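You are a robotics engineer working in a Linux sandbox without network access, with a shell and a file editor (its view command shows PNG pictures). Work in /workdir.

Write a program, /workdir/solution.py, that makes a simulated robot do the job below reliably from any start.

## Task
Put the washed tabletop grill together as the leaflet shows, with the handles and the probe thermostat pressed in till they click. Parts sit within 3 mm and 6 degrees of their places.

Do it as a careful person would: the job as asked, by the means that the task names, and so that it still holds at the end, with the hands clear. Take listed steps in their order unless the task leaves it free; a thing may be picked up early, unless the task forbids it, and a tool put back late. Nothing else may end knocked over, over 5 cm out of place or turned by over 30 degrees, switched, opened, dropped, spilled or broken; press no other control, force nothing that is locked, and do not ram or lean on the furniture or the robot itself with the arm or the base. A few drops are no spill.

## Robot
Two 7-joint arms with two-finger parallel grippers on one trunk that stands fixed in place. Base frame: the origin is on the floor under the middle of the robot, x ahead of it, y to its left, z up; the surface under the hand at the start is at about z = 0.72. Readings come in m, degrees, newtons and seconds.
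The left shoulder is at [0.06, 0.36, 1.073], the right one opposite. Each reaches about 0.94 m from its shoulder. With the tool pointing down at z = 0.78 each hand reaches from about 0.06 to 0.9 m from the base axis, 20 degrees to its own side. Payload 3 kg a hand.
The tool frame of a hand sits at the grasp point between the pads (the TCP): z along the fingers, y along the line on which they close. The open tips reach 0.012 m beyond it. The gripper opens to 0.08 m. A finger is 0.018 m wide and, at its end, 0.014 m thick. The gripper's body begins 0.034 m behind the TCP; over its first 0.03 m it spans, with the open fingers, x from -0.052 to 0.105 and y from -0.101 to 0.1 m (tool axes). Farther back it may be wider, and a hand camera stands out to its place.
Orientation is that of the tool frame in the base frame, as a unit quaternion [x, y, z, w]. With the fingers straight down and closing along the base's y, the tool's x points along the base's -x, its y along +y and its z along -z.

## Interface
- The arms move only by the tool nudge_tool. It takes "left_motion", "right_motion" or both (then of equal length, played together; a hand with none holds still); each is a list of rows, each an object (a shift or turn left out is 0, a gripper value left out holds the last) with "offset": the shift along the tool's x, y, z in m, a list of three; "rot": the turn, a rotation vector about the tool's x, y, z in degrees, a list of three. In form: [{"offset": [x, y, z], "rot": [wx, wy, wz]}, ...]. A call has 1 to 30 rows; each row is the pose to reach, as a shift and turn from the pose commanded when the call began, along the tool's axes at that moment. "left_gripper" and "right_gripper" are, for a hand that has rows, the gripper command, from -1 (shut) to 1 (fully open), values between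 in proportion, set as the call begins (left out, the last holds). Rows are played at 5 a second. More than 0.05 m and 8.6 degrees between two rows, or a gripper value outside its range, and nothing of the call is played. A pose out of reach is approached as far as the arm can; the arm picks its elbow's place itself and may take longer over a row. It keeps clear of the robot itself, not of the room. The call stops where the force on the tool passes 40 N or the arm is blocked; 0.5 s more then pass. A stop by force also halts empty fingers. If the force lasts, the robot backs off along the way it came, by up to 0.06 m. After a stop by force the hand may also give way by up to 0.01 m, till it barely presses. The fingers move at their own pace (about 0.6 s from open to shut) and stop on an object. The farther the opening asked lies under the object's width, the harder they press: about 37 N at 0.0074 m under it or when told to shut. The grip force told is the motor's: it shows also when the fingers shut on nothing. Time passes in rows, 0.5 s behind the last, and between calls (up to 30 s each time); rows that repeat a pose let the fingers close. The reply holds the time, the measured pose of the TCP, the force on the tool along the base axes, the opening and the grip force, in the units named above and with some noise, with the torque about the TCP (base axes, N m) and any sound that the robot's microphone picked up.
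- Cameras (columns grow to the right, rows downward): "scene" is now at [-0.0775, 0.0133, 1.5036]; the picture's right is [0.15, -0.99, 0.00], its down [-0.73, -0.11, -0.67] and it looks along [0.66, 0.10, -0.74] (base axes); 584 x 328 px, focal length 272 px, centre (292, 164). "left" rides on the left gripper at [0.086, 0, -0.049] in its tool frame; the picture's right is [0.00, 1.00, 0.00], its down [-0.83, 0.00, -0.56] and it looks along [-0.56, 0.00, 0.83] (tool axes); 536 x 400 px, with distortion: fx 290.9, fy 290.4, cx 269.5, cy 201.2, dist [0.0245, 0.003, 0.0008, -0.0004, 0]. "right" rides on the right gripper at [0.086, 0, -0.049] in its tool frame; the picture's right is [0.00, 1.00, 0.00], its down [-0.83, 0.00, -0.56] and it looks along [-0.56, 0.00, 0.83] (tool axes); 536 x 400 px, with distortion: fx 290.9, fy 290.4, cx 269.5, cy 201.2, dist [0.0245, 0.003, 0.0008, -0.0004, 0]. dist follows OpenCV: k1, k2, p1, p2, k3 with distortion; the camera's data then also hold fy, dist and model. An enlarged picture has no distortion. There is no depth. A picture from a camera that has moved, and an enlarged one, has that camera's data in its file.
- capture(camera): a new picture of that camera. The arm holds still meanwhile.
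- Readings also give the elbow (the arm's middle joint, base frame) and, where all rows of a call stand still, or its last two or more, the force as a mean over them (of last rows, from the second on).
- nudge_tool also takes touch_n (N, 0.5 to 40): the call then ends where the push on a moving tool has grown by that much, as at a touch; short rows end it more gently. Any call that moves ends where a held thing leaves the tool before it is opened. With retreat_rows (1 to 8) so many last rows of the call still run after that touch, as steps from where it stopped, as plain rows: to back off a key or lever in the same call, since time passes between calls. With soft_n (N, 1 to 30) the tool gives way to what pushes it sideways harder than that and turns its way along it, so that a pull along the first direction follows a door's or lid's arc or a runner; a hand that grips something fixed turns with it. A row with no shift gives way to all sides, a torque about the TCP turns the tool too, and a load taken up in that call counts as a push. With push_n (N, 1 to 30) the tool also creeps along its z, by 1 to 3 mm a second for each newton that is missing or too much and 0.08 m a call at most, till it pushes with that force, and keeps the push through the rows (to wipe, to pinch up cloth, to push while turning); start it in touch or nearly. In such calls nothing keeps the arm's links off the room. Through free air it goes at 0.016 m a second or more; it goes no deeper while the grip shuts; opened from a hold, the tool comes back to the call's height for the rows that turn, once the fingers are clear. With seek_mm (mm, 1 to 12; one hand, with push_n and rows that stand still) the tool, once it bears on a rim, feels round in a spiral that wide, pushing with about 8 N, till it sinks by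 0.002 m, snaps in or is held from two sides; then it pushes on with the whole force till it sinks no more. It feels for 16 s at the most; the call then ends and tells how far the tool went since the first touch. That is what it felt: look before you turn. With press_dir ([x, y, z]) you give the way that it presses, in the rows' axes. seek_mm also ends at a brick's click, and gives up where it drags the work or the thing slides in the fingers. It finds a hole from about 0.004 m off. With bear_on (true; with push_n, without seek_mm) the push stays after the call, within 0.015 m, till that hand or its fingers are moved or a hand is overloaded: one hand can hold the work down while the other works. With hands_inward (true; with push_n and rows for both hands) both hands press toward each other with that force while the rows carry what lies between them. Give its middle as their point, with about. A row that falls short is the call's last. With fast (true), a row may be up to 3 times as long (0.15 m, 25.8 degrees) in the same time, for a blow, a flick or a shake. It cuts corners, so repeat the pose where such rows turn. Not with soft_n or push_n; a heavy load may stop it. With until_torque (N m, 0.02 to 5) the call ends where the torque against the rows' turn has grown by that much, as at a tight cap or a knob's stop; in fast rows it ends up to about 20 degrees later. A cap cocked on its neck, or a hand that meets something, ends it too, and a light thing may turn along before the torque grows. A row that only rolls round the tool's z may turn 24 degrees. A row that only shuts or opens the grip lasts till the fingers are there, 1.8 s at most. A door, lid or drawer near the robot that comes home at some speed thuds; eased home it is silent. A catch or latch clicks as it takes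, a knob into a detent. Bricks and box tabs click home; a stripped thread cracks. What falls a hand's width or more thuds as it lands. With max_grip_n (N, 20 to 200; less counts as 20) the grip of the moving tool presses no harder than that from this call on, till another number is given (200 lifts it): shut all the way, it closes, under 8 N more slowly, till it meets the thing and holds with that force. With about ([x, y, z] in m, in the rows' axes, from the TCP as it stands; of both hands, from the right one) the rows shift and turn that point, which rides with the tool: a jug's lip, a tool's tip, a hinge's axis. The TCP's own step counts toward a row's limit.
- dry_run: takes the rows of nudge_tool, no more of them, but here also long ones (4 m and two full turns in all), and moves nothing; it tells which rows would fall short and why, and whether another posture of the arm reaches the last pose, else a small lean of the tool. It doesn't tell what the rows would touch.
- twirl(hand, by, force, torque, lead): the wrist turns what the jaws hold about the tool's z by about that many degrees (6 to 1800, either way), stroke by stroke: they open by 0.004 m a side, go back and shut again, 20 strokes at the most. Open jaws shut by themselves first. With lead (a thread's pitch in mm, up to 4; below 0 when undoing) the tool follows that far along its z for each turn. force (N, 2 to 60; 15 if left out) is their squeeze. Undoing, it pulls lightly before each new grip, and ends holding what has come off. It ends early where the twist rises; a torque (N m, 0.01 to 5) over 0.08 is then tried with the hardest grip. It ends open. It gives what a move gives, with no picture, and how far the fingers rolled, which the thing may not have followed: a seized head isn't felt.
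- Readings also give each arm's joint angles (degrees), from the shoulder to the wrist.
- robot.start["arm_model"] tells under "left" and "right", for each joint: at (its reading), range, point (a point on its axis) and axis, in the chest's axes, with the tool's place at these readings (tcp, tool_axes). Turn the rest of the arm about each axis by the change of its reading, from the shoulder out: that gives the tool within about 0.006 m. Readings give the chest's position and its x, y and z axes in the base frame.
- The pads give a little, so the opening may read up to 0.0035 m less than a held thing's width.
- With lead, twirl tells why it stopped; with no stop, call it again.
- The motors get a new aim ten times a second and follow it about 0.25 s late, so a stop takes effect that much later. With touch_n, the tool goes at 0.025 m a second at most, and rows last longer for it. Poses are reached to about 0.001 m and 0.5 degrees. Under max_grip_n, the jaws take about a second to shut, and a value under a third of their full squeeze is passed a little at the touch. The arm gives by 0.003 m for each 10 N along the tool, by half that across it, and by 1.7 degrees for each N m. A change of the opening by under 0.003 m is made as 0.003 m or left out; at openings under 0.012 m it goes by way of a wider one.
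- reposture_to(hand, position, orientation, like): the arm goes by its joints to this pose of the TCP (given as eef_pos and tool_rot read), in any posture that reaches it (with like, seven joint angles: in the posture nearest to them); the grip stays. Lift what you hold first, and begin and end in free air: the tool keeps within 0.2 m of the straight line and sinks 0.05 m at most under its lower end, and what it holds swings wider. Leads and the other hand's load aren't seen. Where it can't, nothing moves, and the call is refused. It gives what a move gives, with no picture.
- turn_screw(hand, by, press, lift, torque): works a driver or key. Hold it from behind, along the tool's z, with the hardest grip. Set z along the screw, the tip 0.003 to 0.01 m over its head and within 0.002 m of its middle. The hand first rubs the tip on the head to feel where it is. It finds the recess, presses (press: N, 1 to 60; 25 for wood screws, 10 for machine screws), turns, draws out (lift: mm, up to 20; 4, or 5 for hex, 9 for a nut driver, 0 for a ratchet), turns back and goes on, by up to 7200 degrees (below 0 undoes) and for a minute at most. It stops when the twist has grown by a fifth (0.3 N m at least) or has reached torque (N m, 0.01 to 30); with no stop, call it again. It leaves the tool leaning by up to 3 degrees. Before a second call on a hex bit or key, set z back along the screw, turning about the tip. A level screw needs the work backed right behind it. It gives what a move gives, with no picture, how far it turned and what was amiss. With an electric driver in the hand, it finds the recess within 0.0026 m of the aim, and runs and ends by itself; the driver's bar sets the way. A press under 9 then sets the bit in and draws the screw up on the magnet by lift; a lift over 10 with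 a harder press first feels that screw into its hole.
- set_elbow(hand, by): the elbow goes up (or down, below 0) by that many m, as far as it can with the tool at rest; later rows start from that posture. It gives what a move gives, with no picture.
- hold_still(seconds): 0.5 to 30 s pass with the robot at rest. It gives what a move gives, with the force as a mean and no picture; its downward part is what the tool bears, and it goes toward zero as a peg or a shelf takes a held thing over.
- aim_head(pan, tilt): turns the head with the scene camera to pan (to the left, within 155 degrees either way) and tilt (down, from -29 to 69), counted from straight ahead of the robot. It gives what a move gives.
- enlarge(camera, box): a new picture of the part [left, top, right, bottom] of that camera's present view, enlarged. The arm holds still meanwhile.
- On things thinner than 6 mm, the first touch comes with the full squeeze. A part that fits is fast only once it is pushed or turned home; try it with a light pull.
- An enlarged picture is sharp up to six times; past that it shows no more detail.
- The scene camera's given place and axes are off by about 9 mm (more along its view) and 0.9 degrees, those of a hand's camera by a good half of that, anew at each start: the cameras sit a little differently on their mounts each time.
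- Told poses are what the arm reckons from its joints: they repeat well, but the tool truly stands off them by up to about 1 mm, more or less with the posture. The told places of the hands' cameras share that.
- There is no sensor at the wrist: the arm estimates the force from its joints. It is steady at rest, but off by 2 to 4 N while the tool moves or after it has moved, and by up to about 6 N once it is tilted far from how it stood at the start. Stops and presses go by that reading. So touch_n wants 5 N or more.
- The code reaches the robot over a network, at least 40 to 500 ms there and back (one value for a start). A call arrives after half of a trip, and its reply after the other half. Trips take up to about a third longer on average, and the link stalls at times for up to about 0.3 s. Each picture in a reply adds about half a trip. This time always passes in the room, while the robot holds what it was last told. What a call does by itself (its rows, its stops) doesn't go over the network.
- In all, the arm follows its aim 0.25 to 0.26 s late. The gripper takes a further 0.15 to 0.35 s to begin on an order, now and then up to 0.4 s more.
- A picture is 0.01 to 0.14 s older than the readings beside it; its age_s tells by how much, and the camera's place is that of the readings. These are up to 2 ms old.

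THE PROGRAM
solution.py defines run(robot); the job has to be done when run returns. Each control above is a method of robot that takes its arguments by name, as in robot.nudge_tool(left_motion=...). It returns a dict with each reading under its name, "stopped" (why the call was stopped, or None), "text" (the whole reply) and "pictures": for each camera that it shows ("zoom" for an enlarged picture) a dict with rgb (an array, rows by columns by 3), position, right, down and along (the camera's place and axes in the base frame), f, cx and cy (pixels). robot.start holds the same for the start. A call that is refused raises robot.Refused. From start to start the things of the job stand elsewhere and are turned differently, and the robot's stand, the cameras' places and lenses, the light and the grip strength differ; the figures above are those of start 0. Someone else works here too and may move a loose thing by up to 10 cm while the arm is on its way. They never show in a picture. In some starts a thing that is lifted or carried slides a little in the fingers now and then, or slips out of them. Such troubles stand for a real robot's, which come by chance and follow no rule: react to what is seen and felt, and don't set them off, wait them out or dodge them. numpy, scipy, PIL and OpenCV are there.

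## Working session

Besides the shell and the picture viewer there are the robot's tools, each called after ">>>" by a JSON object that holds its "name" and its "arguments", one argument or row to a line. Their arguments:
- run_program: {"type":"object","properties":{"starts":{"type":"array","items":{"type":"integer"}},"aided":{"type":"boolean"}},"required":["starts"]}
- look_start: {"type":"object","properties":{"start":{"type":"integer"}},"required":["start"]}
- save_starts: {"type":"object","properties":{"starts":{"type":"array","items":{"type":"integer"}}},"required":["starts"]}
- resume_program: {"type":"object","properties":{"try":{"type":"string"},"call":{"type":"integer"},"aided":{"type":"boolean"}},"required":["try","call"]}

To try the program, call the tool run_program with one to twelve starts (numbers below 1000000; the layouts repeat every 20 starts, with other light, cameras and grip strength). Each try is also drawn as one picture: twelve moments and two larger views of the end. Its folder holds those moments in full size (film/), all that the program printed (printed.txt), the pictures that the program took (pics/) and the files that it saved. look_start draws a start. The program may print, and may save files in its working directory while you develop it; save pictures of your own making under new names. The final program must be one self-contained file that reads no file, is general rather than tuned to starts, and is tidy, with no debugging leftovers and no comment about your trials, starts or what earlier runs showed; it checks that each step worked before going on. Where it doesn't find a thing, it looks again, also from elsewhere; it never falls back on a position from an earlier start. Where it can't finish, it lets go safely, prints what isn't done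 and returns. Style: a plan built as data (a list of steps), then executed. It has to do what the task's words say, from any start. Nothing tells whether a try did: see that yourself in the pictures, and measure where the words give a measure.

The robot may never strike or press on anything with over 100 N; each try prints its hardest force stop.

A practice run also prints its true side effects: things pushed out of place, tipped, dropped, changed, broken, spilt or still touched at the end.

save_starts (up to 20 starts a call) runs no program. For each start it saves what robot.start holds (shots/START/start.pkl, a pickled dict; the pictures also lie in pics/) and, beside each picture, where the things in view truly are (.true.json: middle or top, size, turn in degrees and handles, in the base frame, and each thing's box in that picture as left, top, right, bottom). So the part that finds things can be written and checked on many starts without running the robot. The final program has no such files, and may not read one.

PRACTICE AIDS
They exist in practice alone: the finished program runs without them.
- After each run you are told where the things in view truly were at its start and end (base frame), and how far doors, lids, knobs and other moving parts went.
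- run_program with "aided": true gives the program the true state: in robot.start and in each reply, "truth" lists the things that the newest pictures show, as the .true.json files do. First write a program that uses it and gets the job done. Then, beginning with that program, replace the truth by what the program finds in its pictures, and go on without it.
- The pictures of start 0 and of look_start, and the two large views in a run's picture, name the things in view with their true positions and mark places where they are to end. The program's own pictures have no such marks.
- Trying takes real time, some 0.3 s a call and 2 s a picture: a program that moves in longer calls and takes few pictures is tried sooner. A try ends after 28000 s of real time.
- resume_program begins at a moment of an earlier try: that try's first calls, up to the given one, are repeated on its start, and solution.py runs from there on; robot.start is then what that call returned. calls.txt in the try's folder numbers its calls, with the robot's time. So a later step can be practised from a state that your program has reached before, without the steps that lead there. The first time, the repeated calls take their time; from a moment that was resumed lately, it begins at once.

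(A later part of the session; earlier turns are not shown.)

```bash
cd /workdir && wc -l src/*.py && ls runs | tail -15
```

```text
   112 src/a_head.py
   150 src/b_shape.py
   225 src/c_parts.py
   288 src/d_vision.py
   289 src/e_arm.py
   114 src/f_kinds.py
   216 src/g_bench.py
   118 src/h_planning.py
   616 src/i_job.py
    40 src/j_plan.py
  2168 total
024_start88
024_start90
024_start97
025_start113
025_start114
025_start115
025_start116
025_start117
025_start118
025_start119
025_start121
025_start123
025_start124
025_start127
025_start128
```

```bash
cd /workdir && cat src/i_job.py
```

```text
# --------------------------------------------------------------------------------------------------- getting about

class Pilot:
    """Moves the two arms about over the table."""

    def __init__(self, robot):
        self.robot = robot
        self.arms = Arm(robot, "right"), Arm(robot, "left")
        self.bench = None

    def travel(self, arm, pose, gap=None):
        """Takes a hand up, across at a height at which it clears everything, and down to a pose."""
        if pose is not arm.home:
            self.park(but=arm)
        speed = arm.load.kind.speed if arm.load else 1.0
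        for height in min(arm.pose[2, 3], pose[2, 3]) + np.arange(0, 0.3, 0.015):
            path = arm.route(pose, height)
            if self.is_clear(arm, path, gap):
                break
        for leg in (path[:1], path[1:], [pose]):
            distance, angle = apart(arm.pose, leg[-1])
            if distance > 3 * MM or angle > 1:
                arm.move(*leg, speed=speed, gap=gap if len(leg) > 1 else None)
            if len(leg) > 1:
                arm.raise_elbow()
        if gap is not None and abs(arm.opening - gap) > 3:
            arm.set_gap(gap)

    def is_clear(self, arm, path, gap):
        if self.bench is None:
            return True
        others = self.bench.bodies(arm.load) + [(SURROUNDINGS, self.bench.table), (TOP, self.bench.table @ mm(z=35))]
        for a, b in zip(path, path[1:]):
            step = as_step(inv(a) @ b)
            for share in np.linspace(0, 1, int(np.linalg.norm(step) / 0.03) + 2):
                if room_between(arm.bodies(a @ as_pose(step * share), gap), others, 12 * MM) < 12 * MM:
                    return False
        return True

    def park(self, but=None):
        for arm in self.arms:
            if arm is not but and apart(arm.pose, arm.home)[0] > 0.03:
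                self.travel(arm, arm.home, OPEN)


# -------------------------------------------------------------------------------------------------------- looking

RIGHT_HAND_KINDS = [CUP, THERMOSTAT, ELEMENT, WARMER, HANDLE, CHUTE, INSULATOR]
AREAS = [((0.0, 0.38), 0.36, [PLATE, REFLECTOR]),           # middle, viewing distance, and the kinds likely there
         ((0.16, 0.0), 0.24, [BACK_GUARD, SIDE_GUARD]),
         ((0.0, -0.24), 0.32, RIGHT_HAND_KINDS),
         ((0.0, -0.46), 0.34, RIGHT_HAND_KINDS)]
ANGLES = [(0, 22), (75, 22), (-75, 22), (40, 35), (-40, 35), (0, 42)]       # bearings and slants to look from
CALIBRATION_ANGLES = [(0, 15), (50, 30), (-60, 34), (-120, 34), (-180, 25), (0, 45), (25, 42), (-25, 42)]


def sight_housing(view, near, radius, grid, sweep, others=()):
    """The best fit of the housing within a radius of a pose and a sweep of turns."""
    poses = search(view, HOUSING, turn(z=heading(near)), near[:3, 3], radius, grid, sweep, keep=4)
    fits = [fit(HOUSING, pose, [view], spread(2 * grid, 2 * grid, 4, 0.6, 0.6, 1), others) for pose in poses]
    return max(fits, key=lambda found: found.score, default=Fit(near))


class Scout(Pilot):
    """Finds the housing and the parts."""

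    def __init__(self, robot):
        super().__init__(robot)
        self.head = Camera(robot, "scene", np.eye(4))

    def look(self, arm, target, bearing, slant, distance, points=None):
        """A hand camera's picture of a target, or None where that viewpoint is awkward."""
        pose = arm.viewpoint(target, bearing, slant, distance)
        if arm.strain(pose) > 5 or self.bench.room(arm.bodies(pose, OPEN)) < 0.02:
            return None
        self.travel(arm, pose, OPEN)
        return arm.picture(points)

    def inspect(self, centre, distance, points=None, first=0):
        """Two views of a spot from different sides, by whichever arm can take them."""
        views = []
        for arm in sorted(self.arms, key=lambda arm: np.linalg.norm(arm.points[0] - centre)):
            for bearing, slant in ANGLES[first:] + ANGLES[:first]:
                if len(views) < 2:
                    views += filter(None, [self.look(arm, centre, -bearing * arm.side, slant, distance, points)])
        return views

    def overview(self, points=None):
        view = self.head.picture(np.eye(4), points)
        view.blockers = [body for arm in self.arms for body in (arm.limbs(), *arm.bodies(arm.pose)[:2])]
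        return view

    def find_housing(self):
        """The red housing's rough pose, from the head camera."""
        for pan, tilt in ((None, None), (0, 48), (25, 45), (-25, 45)):
            if pan is not None:
                self.head.place = View(self.robot.aim_head(pan=pan, tilt=tilt)["pictures"]["scene"]).told
            view = self.overview()
            red, green, blue = np.moveaxis(view.smooth, 2, 0)
            mask = ((red > 1.8 * green) & (red > 1.8 * blue) & (red > 40)).astype(np.uint8)
            _, _, stats, centres = cv2.connectedComponentsWithStats(cv2.dilate(mask, np.ones((3, 3))))
            for blob in np.argsort(-stats[1:, cv2.CC_STAT_AREA])[:3] + 1:
                centre = view.ground(centres[blob], TABLE_HEIGHT + 0.04)[0]
                close = self.overview(around(centre, 0.2))
                found = sight_housing(close, shift(*centre[:2], TABLE_HEIGHT), 0.07, 2.5, 90)
                if found.score > 0.5:
                    return shift(*found.pose[:2, 3], TABLE_HEIGHT) @ turn(z=heading(found.pose))
        raise Trouble("the housing is not to be seen")

    def calibrate_hand(self, arm, housing, doubt):
        """Finds how a hand's camera truly sits; returns the housing's pose as it shows then, or None on failure."""
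        centre = apply(housing, (0, 0, 0.05))
        ahead = np.degrees(np.arctan2(*(centre - arm.points[0])[1::-1]))
        for aside in (0, 20, -20):
            views, sightings, arm.camera.mount[:] = [], [], np.eye(4)
            for bearing, slant in CALIBRATION_ANGLES:
                bearing = ahead + aside + bearing * arm.side
                view = len(views) < 4 and self.look(arm, centre, bearing, slant, 0.3, around(centre, 0.17))
                for level in (0, 12, -12) if view else ():
                    found = sight_housing(view, mm(z=level) @ housing, 0.05, 1.5, 8)
                    if found.score > 0.82:
                        views.append(view)
                        sightings.append(found.pose)
                        break
            if len(views) > 1:
                pad_view = arm.picture()
                pad_view.blockers = []
                pose, factor, strays = calibrate(pad_view, HOUSING, housing, doubt, views, sightings)
                if strays < 4 * MM:
                    arm.camera.focal_scale = factor
                    return pose
        return None

    def get_bearings(self):
        """Finds the housing, and by it how the three cameras truly sit."""
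        self.park()
        sightings = [self.find_housing()]
        for _ in range(3):
            housing, doubt = sightings[-1], spread(20, 20, 3, 0.1, 0.1, 5)
            self.bench = Bench(housing)
            for arm in sorted(self.arms, key=lambda arm: np.linalg.norm(arm.points[0] - sightings[-1][:3, 3])):
                if housing is not None:
                    housing, doubt = self.calibrate_hand(arm, housing, doubt), spread(1, 1, 1, 0.1, 0.1, 0.15)
            self.park()
            sightings.append(self.find_housing())
            if housing is not None and apart(*sightings[-2:])[0] < 12 * MM:
                break
        else:
            raise Trouble("the cameras cannot be calibrated")
        self.bench = Bench(housing)
        if apart(sightings[0], sightings[-1])[0] > 12 * MM:
            self.bench.table = sightings[0] @ inv(sightings[-1]) @ housing
        view = self.overview(around(apply(housing, HOUSING.middle), 0.17))
        sightings = [sight_housing(view, mm(z=level) @ housing, 0.06, 1.5, 8) for level in range(-45, 46, 15)]
        found = fit(HOUSING, max(sightings, key=lambda found: found.score).pose, [view], spread(6, 6, 6, 1, 1, 1))
        self.head.mount[:] = inv(view.told) @ housing @ inv(found.pose) @ view.pose

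    def examine(self, kind, pose, but=None, doubt=None):
        """A closer look from two sides at a place where a part seems to be."""
        shape = kind.shape
        middle = apply(pose, shape.middle)
        views = self.inspect(middle, max(0.19, shape.size), np.vstack([apply(pose, shape.frame), around(middle, 0.05)]))
        if not views:
            return Fit(pose)
        doubt = spread(2.5, 2.5, 3, 3, 3, 3, upright_at(shape, pose)) if doubt is None else doubt
        return best_fit(shape, pose, views, doubt, 2.5, self.bench.bodies(but))

    def recognise(self, kind, views, levels=(4,), doubtful=0):
        """Adds the missing parts of a kind that show in the views; so many doubtful places get a closer look."""
        bench, tried = self.bench, []
        fits = bench.candidates(kind, views, levels) if bench.missing(kind) else []
        for found in sorted(fits, key=lambda found: -found.score):
            middle = apply(found.pose, kind.shape.middle)
            if not bench.missing(kind) or found.score < 0.45:
                break
            if any(np.linalg.norm(middle - other) < 8 * MM for other in tried):
                continue
            if not bench.plausible(kind, found.pose, views):
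                continue
            if found.score < 0.74:
                if len(tried) >= doubtful:
                    break
                tried.append(middle)
                found = bench.discount(kind, self.examine(kind, found.pose))
            if found.score > 0.68:
                bench.add(kind, found.pose)

    def survey(self, kinds):
        """Looks over the areas where parts of these kinds are likely to be."""
        seen = []
        for (x, y), distance, likely in AREAS:
            wanted = [kind for kind in likely if kind in kinds and self.bench.missing(kind)]
            if wanted:
                views = self.inspect(apply(self.bench.table, (x, y, 0.01)), distance)
                seen += [(kind, views) for kind in wanted]
                for kind in wanted:
                    self.recognise(kind, views)
        for kind, views in seen:
            self.recognise(kind, views, doubtful=2)

    def retrace(self, part):
        """Looks from four sides round the spot where a part was lost, and takes the best that fits for it."""
        bench, kind, levels = self.bench, part.kind, self.bench.levels_at(part.middle)
        spot = np.r_[part.middle[:2], bench.table[2, 3] + max(np.mean(levels), 20) * MM]
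        views = self.inspect(spot, 0.3) + self.inspect(spot, max(0.22, 0.9 * kind.shape.size), first=3)
        for other in bench.neighbours(part, 0.09) if views else []:
            found = bench.refit(other, views)
            if found.score > 0.7 and found.views > 1:
                other.pose = found.pose
        fits = [bench.refit(Part(kind, pose), views) for other, pose, _ in bench.haunts if other is kind and views]
        fits = [found for found in fits if found.views > 1 and bench.plausible(kind, found.pose, views)]
        if not any(found.score > 0.8 for found in fits):
            fits += bench.fallen(part, views, levels + [20])
            resting = [] if kind.sway else bench.candidates(kind, views[:2], levels)
            fits += [bench.polish(kind, found.pose, views) for found in resting if found.score > 0.5]
        fits = [found for found in fits if bench.plausible(kind, found.pose, views)]
        found = max(fits, key=lambda found: found.score, default=Fit(part.pose))
        if 0.42 < found.score < 0.68:
            found = max(found, bench.discount(kind, self.examine(kind, found.pose)), key=lambda found: found.score)
        if found.score > 0.68 - 0.04 * min(part.sought, 2):
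            bench.add(kind, found.pose)
        part.sought += 1

    def find(self, kind):
        """Sees to it that a loose part of the kind is known: looks where one was lost, and then ever more widely."""
        bench = self.bench
        lost = [part for part in bench.lost if part.kind is kind]
        for part in lost:
            if bench.missing(kind):
                self.retrace(part)
        if not bench.loose(kind) and not (kind.sway and lost):
            self.survey([kind])
            last = lost[0].middle if lost else bench.housing[:3, 3]
            spots = [apply(bench.table, (x, y, 0.02)) for x in (-0.11, 0.11) for y in np.arange(-0.5, 0.55, 0.2)]
            for spot in sorted(spots, key=lambda spot: np.linalg.norm(spot - last)):
                if not bench.loose(kind):
                    self.recognise(kind, self.inspect(spot, 0.27, first=1), bench.levels_at(spot), doubtful=2)
        if not bench.loose(kind):
            raise Trouble("no %s is to be found" % kind.name)

    def follow_housing(self, newest=None):
        """A view from the head; by it, the housing and what is seated in it are followed if they have moved."""
        bench = self.bench
        view = self.overview(apply(bench.housing, around((-0.02, 0, 0.06), 0.19)))
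        others = bench.bodies()[1:]
        found = fit(HOUSING, bench.housing, [view], spread(1.5, 1.5, 0.1, 0.02, 0.02, 0.5), others)
        if found.score < 0.55 and found.count > 150:
            moved = sight_housing(view, bench.housing, 0.12, 2.0, 60, others)
            found = moved if moved.score > 0.65 else found
        if found.score >= 0.55 and found.count > 150:
            for part in bench.parts:
                if part.seated or part is newest:
                    part.pose = found.pose @ inv(bench.housing) @ part.pose
            bench.housing = found.pose
        return view

    def close_view(self, arm, part, place, mend):
        """A hand camera's picture of a part at a place.

        mend is the small shift that makes the hand's told pose agree with the housing. It is improved by what shows
        of the housing, applied to the view, and returned with it.
        """
        bench, shape = self.bench, part.kind.shape
        points = np.vstack([apply(pose, shape.frame) for pose in (part.pose, bench.housing @ place.pose)])
        view = arm.picture(np.vstack([points, around(points.mean(0), 0.06)]))
        doubt = spread(0.8, 0.8, 0.6, 0.1, 0.1, 0.1, inv(bench.housing) @ arm.pose)
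        found = fit(HOUSING, inv(mend) @ bench.housing, [view], doubt, bench.bodies()[1:])
        change, total = (apart(pose, found.pose)[0] / MM for pose in (inv(mend) @ bench.housing, bench.housing))
        if found.score > 0.6 and total < 1.7 + found.count / 80 and (change < 1.8 or found.count > 85):
            mend = bench.housing @ inv(found.pose)
            if found.count > 85:
                arm.mends.append((arm.pose, (mend @ arm.pose - arm.pose)[:3, 3], min(found.count / 200, 1)))
        view.told, view.tool = mend @ view.told, mend @ view.tool
        return view, mend


# ------------------------------------------------------------------------------------------------------- handling

class Job(Scout):
    """Carries out the steps of the plan."""
< truncated lines 281-317 >
....width + 3 + abs(move.slack) / 4:
            raise Lost(part, "did not come between the fingers as it should")
        bench.misses.pop()
        bench.leave(part)
        arm.load, arm.hold, arm.grip, part.seated = part, hold, inv(hold.pose), False
        self.origin = arm.pose @ arm.grip, self.way_out(part.place) if part.place else mm(z=30)
        arm.swing(arm.pose, 0, 1)
        if arm.feel(self.origin[1] @ arm.pose, 14, stride=4):
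            bench.misses.append((part.kind, part.middle, arm, hold))
            arm.load = None
            raise Lost(part, "is stuck")

    def way_out(self, place):
        return shift(*self.bench.housing[:3, :3] @ place.clear * MM)

    def measure_grip(self, part, move, mend, grip, pitch=1.2):
        """Measures how a part lies in the fingers, where it is expected as grip says, to within a pitch in degrees."""
        arm, overview = move.arm, self.follow_housing()
        view, mend[:] = self.close_view(arm, part, move.place, mend)
        doubt = spread(1.2, 0.7, 1.5, 0.7, pitch, 0.5, inv(grip))
        found = best_fit(part.kind.shape, view.tool @ grip, [view, overview], doubt, (4, 2, 4, 3, 7, 3),
                         self.bench.bodies(part), view.tool @ arm.grip)
        if found.score > 0.5:
            arm.grip = inv(view.tool) @ found.pose
        elif move.place.exact:
            raise Trouble("the %s cannot be made out in the fingers" % part.kind.name)

    def show_face(self, part, move, mend, hover):
        """Measures a guard that the cameras would see edge on, while its face is turned towards the head."""
        arm, here = move.arm, shift(*hover[:3, 3])
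        towards = unit(self.head.place[:3, 3] - hover[:3, 3])
        poses = [mm(z=8) @ here @ turn(z=angle) @ inv(here) @ hover for angle in (0, 20, -20, 40, -40, 60, -60)]
        poses = [pose for pose in poses if abs((pose @ arm.grip)[:3, 1] @ towards) > 0.3 and arm.strain(pose) < 15]
        if poses:
            self.travel(arm, poses[0])
            self.measure_grip(part, move, mend, arm.grip)

    def line_up(self, part, move, mend, aside):
        """Brings the held part exactly before its place; returns the tool's pose at which it will be in there."""
        bench, arm, place = self.bench, move.arm, move.place
        target = shift(*place.pose[:3, :3] @ mm(*aside)[:3, 3]) @ move.target
        grip, pitch = (arm.grip, 0.3) if place.wall else (inv(move.hold.pose), 1.2)
        for _ in range(4):
            self.measure_grip(part, move, mend, grip, pitch)
            goal = mm(z=place.drop) @ inv(mend) @ bench.housing @ target @ inv(arm.grip)
            before = self.way_out(place) @ goal
            distance, angle = apart(arm.pose, before)
            if arm.solve(goal) is None:
                raise Trouble("the %s has turned too far in the fingers" % part.kind.name)
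            if distance > 40 * MM:
                self.travel(arm, mm(z=22) @ before)
            elif distance > 10 * MM:
                arm.move(mm(z=(arm.pose[2, 3] - before[2, 3]) / MM) @ before, speed=0.3)
            arm.settle(before)
            if distance < 4 * MM and angle < 2.5:
                break
        if place.clear[2] == 0:
            goal = self.level_with_table(arm, place, goal)
        return goal

    def level_with_table(self, arm, place, goal):
        """Sets the height at which a part goes in from the front by touching the table with it."""
        height = place.pose[2, 3] + place.drop * MM
        if arm.feel(shift(z=-height - 4 * MM) @ arm.pose, 5, expected=7):
            goal = shift(z=np.clip(arm.pose[2, 3] + height - goal[2, 3], -4 * MM, 4 * MM)) @ goal
        arm.settle(self.way_out(place) @ goal)
        return goal

    def insert(self, arm, place, goal, seek):
        """Feels the held part into its place; returns whether it has got so far that the hand may let go."""
        inward = -unit(self.way_out(place)[:3, 3])

        def short():
            return (goal[:3, 3] - arm.pose[:3, 3]) @ inward / MM

        arm.clicked = False
        if arm.hold.hang:
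            arm.feel(goal, 8, stride=2)
            goal = arm.swing(goal, 1, 0)
            arm.feel(mm(z=-5) @ goal, 5)
            return True
        arm.feel(shift(*inward * (0 if place.drop and place.clear[2] else 6 * MM)) @ goal, 8, stride=2)
        if place.clear[2] == 0 and not place.clicks and short() > 1:
            arm.feel(shift(*inward * 5 * MM) @ goal, 11)
        if seek and short() > place.guided:
            arm.seek(inward, 8)
        if short() > place.guided:
            return False
        if place.wall:
            arm.go(self.bench.housing @ place.leaning @ inv(self.bench.housing) @ arm.pose, speed=0.04)
        return not place.clicks or self.press_home(arm, inward, goal)

    def press_home(self, arm, inward, goal):
        """Presses the held part in, ever harder, till it clicks; without a click, a light pull tells if it is fast."""
        for force, depth in ((16, 6), (25, 8), (30, 11), (35, 16)):
            if not arm.clicked and not arm.feel(shift(*inward * depth * MM) @ goal, force):
                arm.move(shift(*inward * -2 * MM) @ arm.pose, speed=0.05)
        return arm.clicked or bool(arm.feel(shift(*inward * -8 * MM) @ arm.pose, 6))

    def put(self, part, move):
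        arm, place = move.arm, move.place
        mend = arm.usual_mend(self.bench.housing @ move.target @ inv(arm.grip))
        self.bench.haunts.append((part.kind, self.bench.housing @ place.pose, place))
        part.place = None
        if place.clear[2] == 0:
            self.travel(arm, mm(z=95) @ self.bench.housing @ move.target @ inv(arm.grip))
            _, mend = self.close_view(arm, part, place, mend)
        for count, aside in enumerate(place.tries):
            hover = mm(z=place.drop + 22) @ self.way_out(place) @ self.bench.housing @ move.target @ inv(arm.grip)
            if place.wall:
                self.show_face(part, move, mend, hover)
            if place.wall or not count:
                self.travel(arm, hover)
            goal = self.line_up(part, move, mend, aside or ())
            part.place = place
            if self.insert(arm, place, goal, seek=aside is None):
                self.let_go(arm)
                self.placings.append(place)
                part.pose = self.bench.housing @ place.pose @ move.place_twin
                return self.verify(arm, part, mend)
            arm.feel(self.way_out(place) @ goal, 14, stride=4)
            part.place = None
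        raise Trouble("the %s does not go into its place" % part.kind.name)

    def let_go(self, arm):
        arm.load = None
        if arm.squeezes and arm.opening > 0.6:
            arm.set_gap(arm.opening + 9)
        arm.move(arm.pose @ BACK_OFF, speed=0.4)

    def measure_seat(self, arm, part, mend):
        """Measures how a part sits in its place, under the hand."""
        overview = self.follow_housing(part)
        view, mend[:] = self.close_view(arm, part, part.place, mend)
        doubt = spread(*part.place.play)
        return best_fit(part.kind.shape, part.pose, [view, overview], doubt, 3, self.bench.bodies(part))

    def verify(self, arm, part, mend):
        """Returns whether a part that has just been put down sits in its place."""
        found = self.measure_seat(arm, part, mend)
        if found.score < 0.55 or not self.is_at(part, found.pose):
            self.park()
            self.follow_housing(part)
            first, found = found, self.examine(part.kind, part.pose, part, spread(*part.place.play))
            if found.score < first.score - 0.15:
                found = first
            if found.score < 0.7:
                found = max(found, self.examine(part.kind, first.pose, part), key=lambda found: found.score)
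        if part.place.clicks and arm.clicked and (found.score < 0.55 or apart(found.pose, part.pose)[0] < 7 * MM):
            return True
        if found.score < 0.55:
            raise Lost(part, "has not stayed in its place")
        sits = self.is_at(part, found.pose)
        if not (sits and part.place.wall):
            part.pose = found.pose
        return sits

    def is_at(self, part, pose):
        """Whether a measured pose agrees with the one that a part has in its place."""
        shape = part.kind.shape
        outward = unit(self.way_out(part.place)[:3, 3])
        proud = (apply(pose, shape.frame) - apply(part.pose, shape.frame)) @ outward
        aside = np.linalg.norm(apply(pose, shape.middle) - part.middle)
        within = min(part.place.within + 0.5 * (self.placings.count(part.place) - 1), 4)
        return proud.max() < 4.5 * MM and aside < within * MM and apart(pose, part.pose)[1] < 6

    def put_back(self, arm):
        """Takes the held part back to where it came from, or failing that sets it down where the hand is."""
        part, (pose, way_out) = arm.load, self.origin
        tool = pose @ arm.hold.tip() @ inv(arm.grip)
        try:
            self.travel(arm, mm(z=10) @ way_out @ tool)
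            if not arm.feel(way_out @ tool, 6, stride=3) and not arm.feel(tool, 7, stride=2, expected=4):
                arm.feel(mm(z=-5) @ arm.swing(tool, 1, 0), 6)
        except Trouble:
            if arm.load:
                arm.feel(mm(z=-200) @ arm.pose, 6, stride=3)
        finally:
            self.bench.lose(part)

    def recover(self, arm):
        """Frees a hand after a trouble, and sees whether the housing has kept its place."""
        if arm.load:
            self.put_back(arm)
        self.let_go(arm)
        self.park()
        self.follow_housing()

    def choose(self, kind, seat):
        """The next move by which a part of the kind gets to a seat, and the part that is moved in it."""
        bench = self.bench
        self.find(kind)
        loose = bench.loose(kind)
        for parts, with_stops in itertools.product((list(filter(bench.is_urgent, loose)), loose), (False, True)):
            plans = [(*plan_moves(bench, self.arms, part, seat, stops_for(bench, part) if with_stops else []), part)
                     for part in parts]
            cost, moves, part = min(plans, key=lambda plan: plan[0], default=(np.inf, [], None))
            if cost < (np.inf if with_stops else 20):
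                return part, moves[0]
        for other in bench.neighbours(loose[0], 0.2)[:3] if bench.misses_at(loose[0]) else []:
            move = plan_room(bench, self.arms, loose[0], seat, other)
            if move:
                return other, move
        bench.misses.append((kind, loose[0].middle, None, None))
        raise Lost(loose[0], "cannot be brought to its place by either hand")

    def attempt(self, kind, seat):
        """One pick and place on the way to a seat; returns whether a part sits there after it."""
        arm = None
        try:
            part, move = self.choose(kind, seat)
            arm = move.arm
            self.take(part, move)
            part.seated = self.put(part, move) and move.place is seat
            return part.seated
        except Trouble as trouble:
            if isinstance(trouble, Lost):
                self.bench.lose(trouble.part)
            if arm:
                self.recover(arm)
            raise

    def put_in(self, kind, seat):
        """Brings a part of the kind to its seat, whatever comes between, or raises the last trouble."""
        last, told = Trouble("the %s does not sit in its place" % kind.name), []
        for _ in range(14):
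            try:
                if self.attempt(kind, seat):
                    return
            except Trouble as trouble:
                last, told = trouble, told + [str(trouble)]
                if told.count(told[-1]) > (6 if isinstance(trouble, Lost) else 2):
                    break
        raise last

    def pinch_upright(self, arm, part, grasp, pose, mend):
        """Pinches a guard that leans as the pose says, and stands it up again.

        The warmer ties the two sloped guards together, so that one tips as far as the other is raised. Under it, every
        other pinch therefore goes only half the way.
        """
        housing, tool = self.bench.housing, inv(mend) @ pose @ grasp
        upright = inv(mend) @ housing @ part.place.leaning @ inv(housing) @ part.pose @ grasp
        tied = part.kind is SIDE_GUARD and any(other.kind is WARMER and other.seated for other in self.bench.parts)
        arm.settle(tool @ mm(z=-32))
        if not arm.feel(tool, 6, stride=2, expected=2):
            arm.set_gap(0)
            arm.go(tool @ as_pose(as_step(inv(tool) @ upright) * (next(self.shares) if tied else 1)), speed=0.04)
        self.let_go(arm)

    def set_right(self, arm, part, grasp, opening):
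        """Returns whether a seated part still sits well. If not, a guard is stood up; another part counts as loose."""
        place, middle, mend = part.place, part.kind.shape.middle, arm.usual_mend(part.pose @ grasp)
        self.travel(arm, part.pose @ grasp @ BACK_OFF, opening)
        found = self.measure_seat(arm, part, mend)
        aside = np.linalg.norm(apply(found.pose, middle) - apply(self.bench.housing @ place.pose, middle))
        if found.score < 0.6 or (lean(found.pose) < 4.6 if place.wall else aside < 2.7 * MM):
            return True
        if place.wall:
            self.pinch_upright(arm, part, grasp, found.pose, mend)
        else:
            part.pose, part.seated = found.pose, False
        return False

    def sits_well(self, seat):
        """Looks at the part in a seat and sets it right if need be; returns whether there was no need."""
        part = next(part for part in self.bench.parts if part.place is seat and part.seated)
        ways = ways_to_hold(self.bench, self.arms, part, part.pose, seat.clear, [0])
        if not ways:
            return True
        arm, hold = min(ways, key=lambda way: way[1].cost + ways[way][0])
        try:
            if self.set_right(arm, part, ways[arm, hold][1] @ hold.pose, hold.opening):
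                return True
        except Trouble:
            self.recover(arm)
        if not part.seated:
            self.put_in(part.kind, seat)
        return False

    def look_after(self, *seats):
        """Goes round parts that stand loosely in their seats and are easily shaken, till all in a row sit well."""
        in_a_row = 0
        for seat in seats * 4:
            in_a_row = in_a_row + 1 if self.sits_well(seat) else 0
            if in_a_row == len(seats):
                return
        print("A splash guard or the bun warmer may sit a little off its place.")

    def withdraw(self):
        """Sets down what a hand still holds, and takes both hands away."""
        for arm in self.arms:
            try:
                if arm.load:
                    self.recover(arm)
                self.park(but=self.arms[arm is self.arms[0]])
            except (Trouble, self.robot.Refused) as trouble:
                print("The %s hand is not clear, since %s." % (arm.name, trouble))
```

```bash
cd /workdir && sed -n 278,320p src/i_job.py; cat src/j_plan.py; cat src/f_kinds.py
```

```text
class Job(Scout):
    """Carries out the steps of the plan."""

    def __init__(self, robot):
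        super().__init__(robot)
        self.origin = None          # the pose from which the held part was taken, and the shift that freed it
        self.placings = []          # each place at which a part has been let go
        self.shares = itertools.cycle((0.5, 1))

    def take(self, part, move):
        bench, arm, hold, shape = self.bench, move.arm, move.hold, part.kind.shape
        part.pose = part.pose @ move.pick_twin
        tool = part.pose @ hold.pose @ turn(x=move.slack)
        self.travel(arm, tool @ BACK_OFF, hold.opening)
        housing = bench.housing
        self.follow_housing()
        if apart(housing, bench.housing)[0] > 8 * MM:
            raise Trouble("the housing has been moved")
        enough = (0.55 if bench.misses_at(part) else 0.72) - part.kind.faint
        bench.misses.append((part.kind, part.middle, arm, hold))
        view = arm.picture(np.vstack([apply(part.pose, shape.frame), around(tool[:3, 3], 0.04)]))
        found = bench.refit(part, [view])
        if found.score < enough:
            raise Lost(part, "is not where it was")
        part.pose = found.pose
        tool = part.pose @ hold.pose @ turn(x=move.slack)
        arm.settle(tool @ mm(z=-32))
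        depth = part.kind.reach_down
        touched = arm.feel(tool @ mm(z=-8), 7, 4, expected=0) or arm.feel(tool @ mm(z=depth), 5, expected=depth + 2)
        if (inv(tool) @ arm.pose)[2, 3] < -3.5 * MM:
            raise Lost(part, "is not free to be grasped")
        if touched:
            arm.move(arm.pose @ mm(z=-1), speed=0.1)
        if part.kind.sway and move.slack:
            most = np.radians(part.kind.sway)
            angle = np.clip((tool @ inv(hold.pose))[2, 1], -most, most) - part.pose[2, 1]
            arm.go(shift(*-part.pose[:3, 1] * angle * (hold.pose[2, 3] - 15 * MM)) @ arm.pose, speed=0.05)
        arm.set_gap(0)
        if not max(hold.width - 3.6, 0.7) < arm.opening < hold.width + 3 + abs(move.slack) / 4:
            raise Lost(part, "did not come between the fingers as it should")
        bench.misses.pop()
        bench.leave(part)
# ----------------------------------------------------------------------------------------------------------- plan

SIDE_SLOTS = [slot(mm(5, 129 * side, 44), -side) for side in (1, -1)]
BACK_SLOT = slot(mm(89, 0, 44) @ turn(z=90), -1)
ON_GUARDS = Place(mm(43, 0, 96), (0, 0, 26), drop=2, guided=10, within=2.2)

PLAN = [
    (Job.put_in, CHUTE, Place(mm(-89, 0, 38), (0, 0, 22), drop=10, guided=8)),
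    (Job.put_in, REFLECTOR, Place(mm(0, 0, 38.2), (0, 0, 32))),
    *[(Job.put_in, INSULATOR, Place(mm(x, y, 39.7), (0, 0, 19), drop=9.3)) for x in (55, -55) for y in (95, -95)],
    (Job.put_in, ELEMENT, Place(mm(0, -74, 39.7), (0, 0, 30), within=2.2)),
    (Job.put_in, PLATE, Place(mm(0, 0, 55.8), (0, 0, 22), within=2.4)),
    *[(Job.put_in, HANDLE, Place(mm(0, y, 38), (0, 0, 22), guided=11, clicks=True)) for y in (153, -153)],
    *[(Job.put_in, SIDE_GUARD, seat) for seat in SIDE_SLOTS],
    (Job.put_in, BACK_GUARD, BACK_SLOT),
    (Job.look_after, *SIDE_SLOTS),
    (Job.put_in, WARMER, ON_GUARDS),
    (Job.put_in, THERMOSTAT, socket(mm(-104, -88, 10), 45, guided=25, clicks=True)),
    (Job.put_in, CUP, socket(mm(-72.3, 0, 10), 87, drop=2, guided=5, within=2.4)),
    (Job.look_after, *SIDE_SLOTS, BACK_SLOT, ON_GUARDS),
]


def kinds_in(steps):
    return [kind for action, kind, *_ in steps if action is Job.put_in]


def run(robot):
    job, left_to_do = Job(robot), list(PLAN)
    try:
        job.get_bearings()
        job.survey(kinds_in(PLAN))
        while left_to_do:
            action, *things = left_to_do[0]
            action(job, *things)
            left_to_do.pop(0)
    except Exception as trouble:
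        undone = [kind.name for kind in kinds_in(left_to_do)]
        print("Stopped, since %s. Not done: %s." % (trouble, ", ".join(undone) or "the last look at the loose parts"))
    job.withdraw()
# ---------------------------------------------------------------------------------------------------------- kinds

@dataclass(eq=False)
class Hold:
    """The tool's pose in a part's frame, the part's width there, and how wide the hand opens round it."""
    pose: np.ndarray
    width: float
    opening: int
    cost: float
    hang: float = 0.0       # the angle by which a part that is too heavy to be held level is tipped up

    def tip(self, share=1.0):
        """The part's motion, in its own frame, while it is tipped up about the rim that lies opposite the hold."""
        side = np.sign(self.pose[0, 3])
        hinge = mm(-77 * side, 0, 10)
        return hinge @ turn(y=-side * self.hang * share) @ inv(hinge)


def holds(point, yaws, width, opening, tilts=(0,), roll=0, cost=0.0, hang=0.0):
    """Holds at a point. At yaw 0 the fingers close along the part's y; a tilt above 0 raises the camera."""
    return [Hold(mm(*point) @ turn(z=yaw) @ DOWN @ turn(x=roll) @ turn(y=tilt), width, opening,
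                 cost + abs(tilt - tilts[0]) / 12, hang) for yaw, tilt in itertools.product(yaws, tilts)]


@dataclass(eq=False)
class Kind:
    name: str
    shape: Shape
    holds: list
    tone: tuple                                                 # least and most brightness, and most colour
    grid: float                                                 # the step at which pictures are searched, mm
    count: int = 1
    twins: list = field(default_factory=lambda: turns(0))       # turns after which it is the same
    rests: list = field(default_factory=lambda: [np.eye(4)])    # how it may lie on a level top
    falls: list = field(default_factory=lambda: ASKEW)          # how it may be tipped after a fall
    slack: tuple = (0,)                                         # angles by which the closing fingers may right it
    sway: float = 0.0                                           # how far it is free to lean in its slot
    reach_down: float = 0.0                                     # how far past the hold the tips feel for it, mm
    speed: float = 1.0
    faint: float = 0.0                                          # how much less its edges may score on a grey table


DARK, GREY, WHITE, MIRROR = (0.15, 0.7, 0.55), (0.35, 1.7, 0.52), (0.72, 3.0, 0.5), (0.15, 1.1, 1.0)
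TILTS, WIDE_TILTS = (0, 15, -15), (0, 15, -15, 30, -30)
HALF_TURN = turns(0, 180)
IN_RACK, LEANING = turns(4, -4, 9, -9, axis=X), turns(15, -15, 26, -26, 42, -42, axis=X)
ASKEW = turns(0, 16, -16, axis=X) + turns(14, -14, axis=Y)
SLACK, GUARD_SLACK = (0, 6, -6, 11, -11), tuple(range(-30, 31, 2))

CHUTE = Kind(
    "grease chute", chute_shape(),
    holds((0, 0, 30), [90], 18, 28, WIDE_TILTS) + holds((0, 0, 30), [0], 40, 48, WIDE_TILTS, cost=1)
    + holds((-6, 0, 30.5), [0], 40, 48, [-48], cost=5) + holds((6.5, 0, 29.5), [0], 40, 48, [56], cost=6)
    + holds((8, 0, 23), [0], 40, 48, [81], cost=3) + holds((-8, 0, 23), [0], 40, 48, [-81], cost=3),
    GREY, 1.0, twins=HALF_TURN, rests=[np.eye(4), mm(z=5) @ turn(y=81)],
    falls=turns(0, 25, 55, 81, 105, axis=Y) + turns(20, axis=X))
REFLECTOR = Kind(
    "heat reflector", reflector_shape(), holds((0, 0, 17), [90, -90], 3, 20, TILTS), GREY, 2.0, slack=SLACK, speed=0.7)
INSULATOR = Kind(
    "insulator", insulator_shape(),
    holds((0, 0, 28), [0], 18, 26, TILTS) + holds((0, 0, 29.5), [0], 18, 26, (30, -30), cost=3)
    + holds((-7.5, 0, 22.5), [0], 18, 30, [-47], cost=3) + holds((0, -10, 13), [0], 26, 36, roll=-90, cost=2)
    + holds((-6, 0, 13), [0], 18, 28, [-90], cost=2) + holds((-8, 0, 18), [0], 18, 28, (-90, -75), cost=3)
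    + holds((-8, 0, 8), [0], 18, 28, (-90, -105), cost=3),
    WHITE, 1.0, count=4, rests=[np.eye(4), mm(z=9) @ turn(y=90)], falls=turns(0, 25, 50, 72, 90, axis=Y),
    twins=[yaw @ end for yaw in turns(*range(0, 360, 15)) for end in (np.eye(4), mm(z=26) @ turn(x=180))])
ELEMENT = Kind(
    "heating element", element_shape(),
    holds((0, 0, 20), [90, -90], 44, 54, TILTS)
    + [hold for x in (34, -34) for y, roll in ((55, 0), (55, 15), (55, -15), (72, 0))
       for hold in holds((x, y, 16), [90, -90], 6.6, 18, TILTS, roll, cost=y / 6)],
    DARK, 1.5, slack=SLACK, speed=0.7)
PLATE = Kind(
    "cooking plate", plate_shape(),
    [hold for point in ((-79, -23, 26), (-79, 23, 26), (79, 0, 26)) for hang, cost in ((45, 0), (38, 3))
     for hold in holds(point, [-90, 90], 4, 13, cost=cost, hang=hang)],
    DARK, 2.5, slack=(0, 5, -5), reach_down=7, speed=0.5)
HANDLE = Kind(
    "carrying handle", handle_shape(),
    holds((0, 0, 42), [0], 16, 26, TILTS) + holds((0, -6, 40), [0], 12, 24, TILTS, roll=-90, cost=2)
    + holds((0, 6, 40), [0], 12, 24, TILTS, roll=90, cost=2)
    + [hold for x in (34, -34) for y, z, tilt in ((7.5, 21, 65), (6.5, 22, 90), (8, 20, 115), (8.5, 18, 135))
       for yaw in (1, -1) for hold in holds((x, y, z), [90 * yaw], 13.4, 26, [tilt * yaw], cost=5)],
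    DARK, 1.5, count=2, twins=HALF_TURN, rests=[np.eye(4), mm(z=7) @ turn(x=90)],
    falls=turns(0, 25, 50, 75, 100, 125, 150, 180, axis=X))
SIDE_GUARD = Kind(
    "sloped splash guard", side_guard_shape(),
    holds((25, 0, 61), [0, 180], 2, 10, WIDE_TILTS) + holds((-10, 0, 60), [0, 180], 2, 10, WIDE_TILTS, cost=1)
    + holds((7, 0, 72), [0, 180], 2, 10, TILTS, cost=5)
    + [hold for point in ((38, 0, 65), (7, 0, 73)) for hold in holds(point, [0, 180], 2, 17, TILTS, cost=7)],
    MIRROR, 1.5, count=2, rests=IN_RACK, falls=LEANING, slack=GUARD_SLACK, sway=9, speed=0.8)
BACK_GUARD = Kind(
    "long splash guard", back_guard_shape(),
    holds((0, 0, 69), [0], 2, 10, WIDE_TILTS) + holds((0, 0, 73), [0], 2, 17, TILTS, cost=5),
    MIRROR, 2.0, twins=HALF_TURN, rests=IN_RACK, falls=LEANING, slack=GUARD_SLACK, sway=9, speed=0.8)
WARMER = Kind(
    "bun warmer", warmer_shape(),
    holds((0, 0, 18), [90], 46, 54, WIDE_TILTS) + holds((0, 45, 18), [90, -90], 46, 54, WIDE_TILTS, cost=3)
    + holds((0, 85, 18), [90, -90], 46, 54, WIDE_TILTS, cost=9),
    GREY, 2.0, twins=HALF_TURN, slack=SLACK, speed=0.8, faint=0.13)
THERMOSTAT = Kind(
    "probe thermostat", thermostat_shape(),
    holds((-36, 0, 18), [180], 40, 52, (20, 10, 0, 30)) + holds((-40, 0, 18), [0], 40, 52, (0, -15), cost=3)
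    + holds((-30, 0, 30), [90, -90], 60, 72, cost=6)
    + [hold for side in (1, -1) for yaw in (1, -1)
       for hold in holds((-30, 9 * side, 28), [90 * yaw], 60, 72, [25 * side * yaw], cost=6)],
    GREY, 1.5, slack=SLACK)
CUP = Kind(
    "grease cup", cup_shape(),
    holds((-46, 0, 20), [180], 21.5, 34, (25, 12, 35)) + holds((-43.5, 0, 22), [180], 21.5, 34, cost=3)
    + holds((-46, 0, 22), [0], 21.5, 34, (-22, 0), cost=4),
    DARK, 2.0)
```

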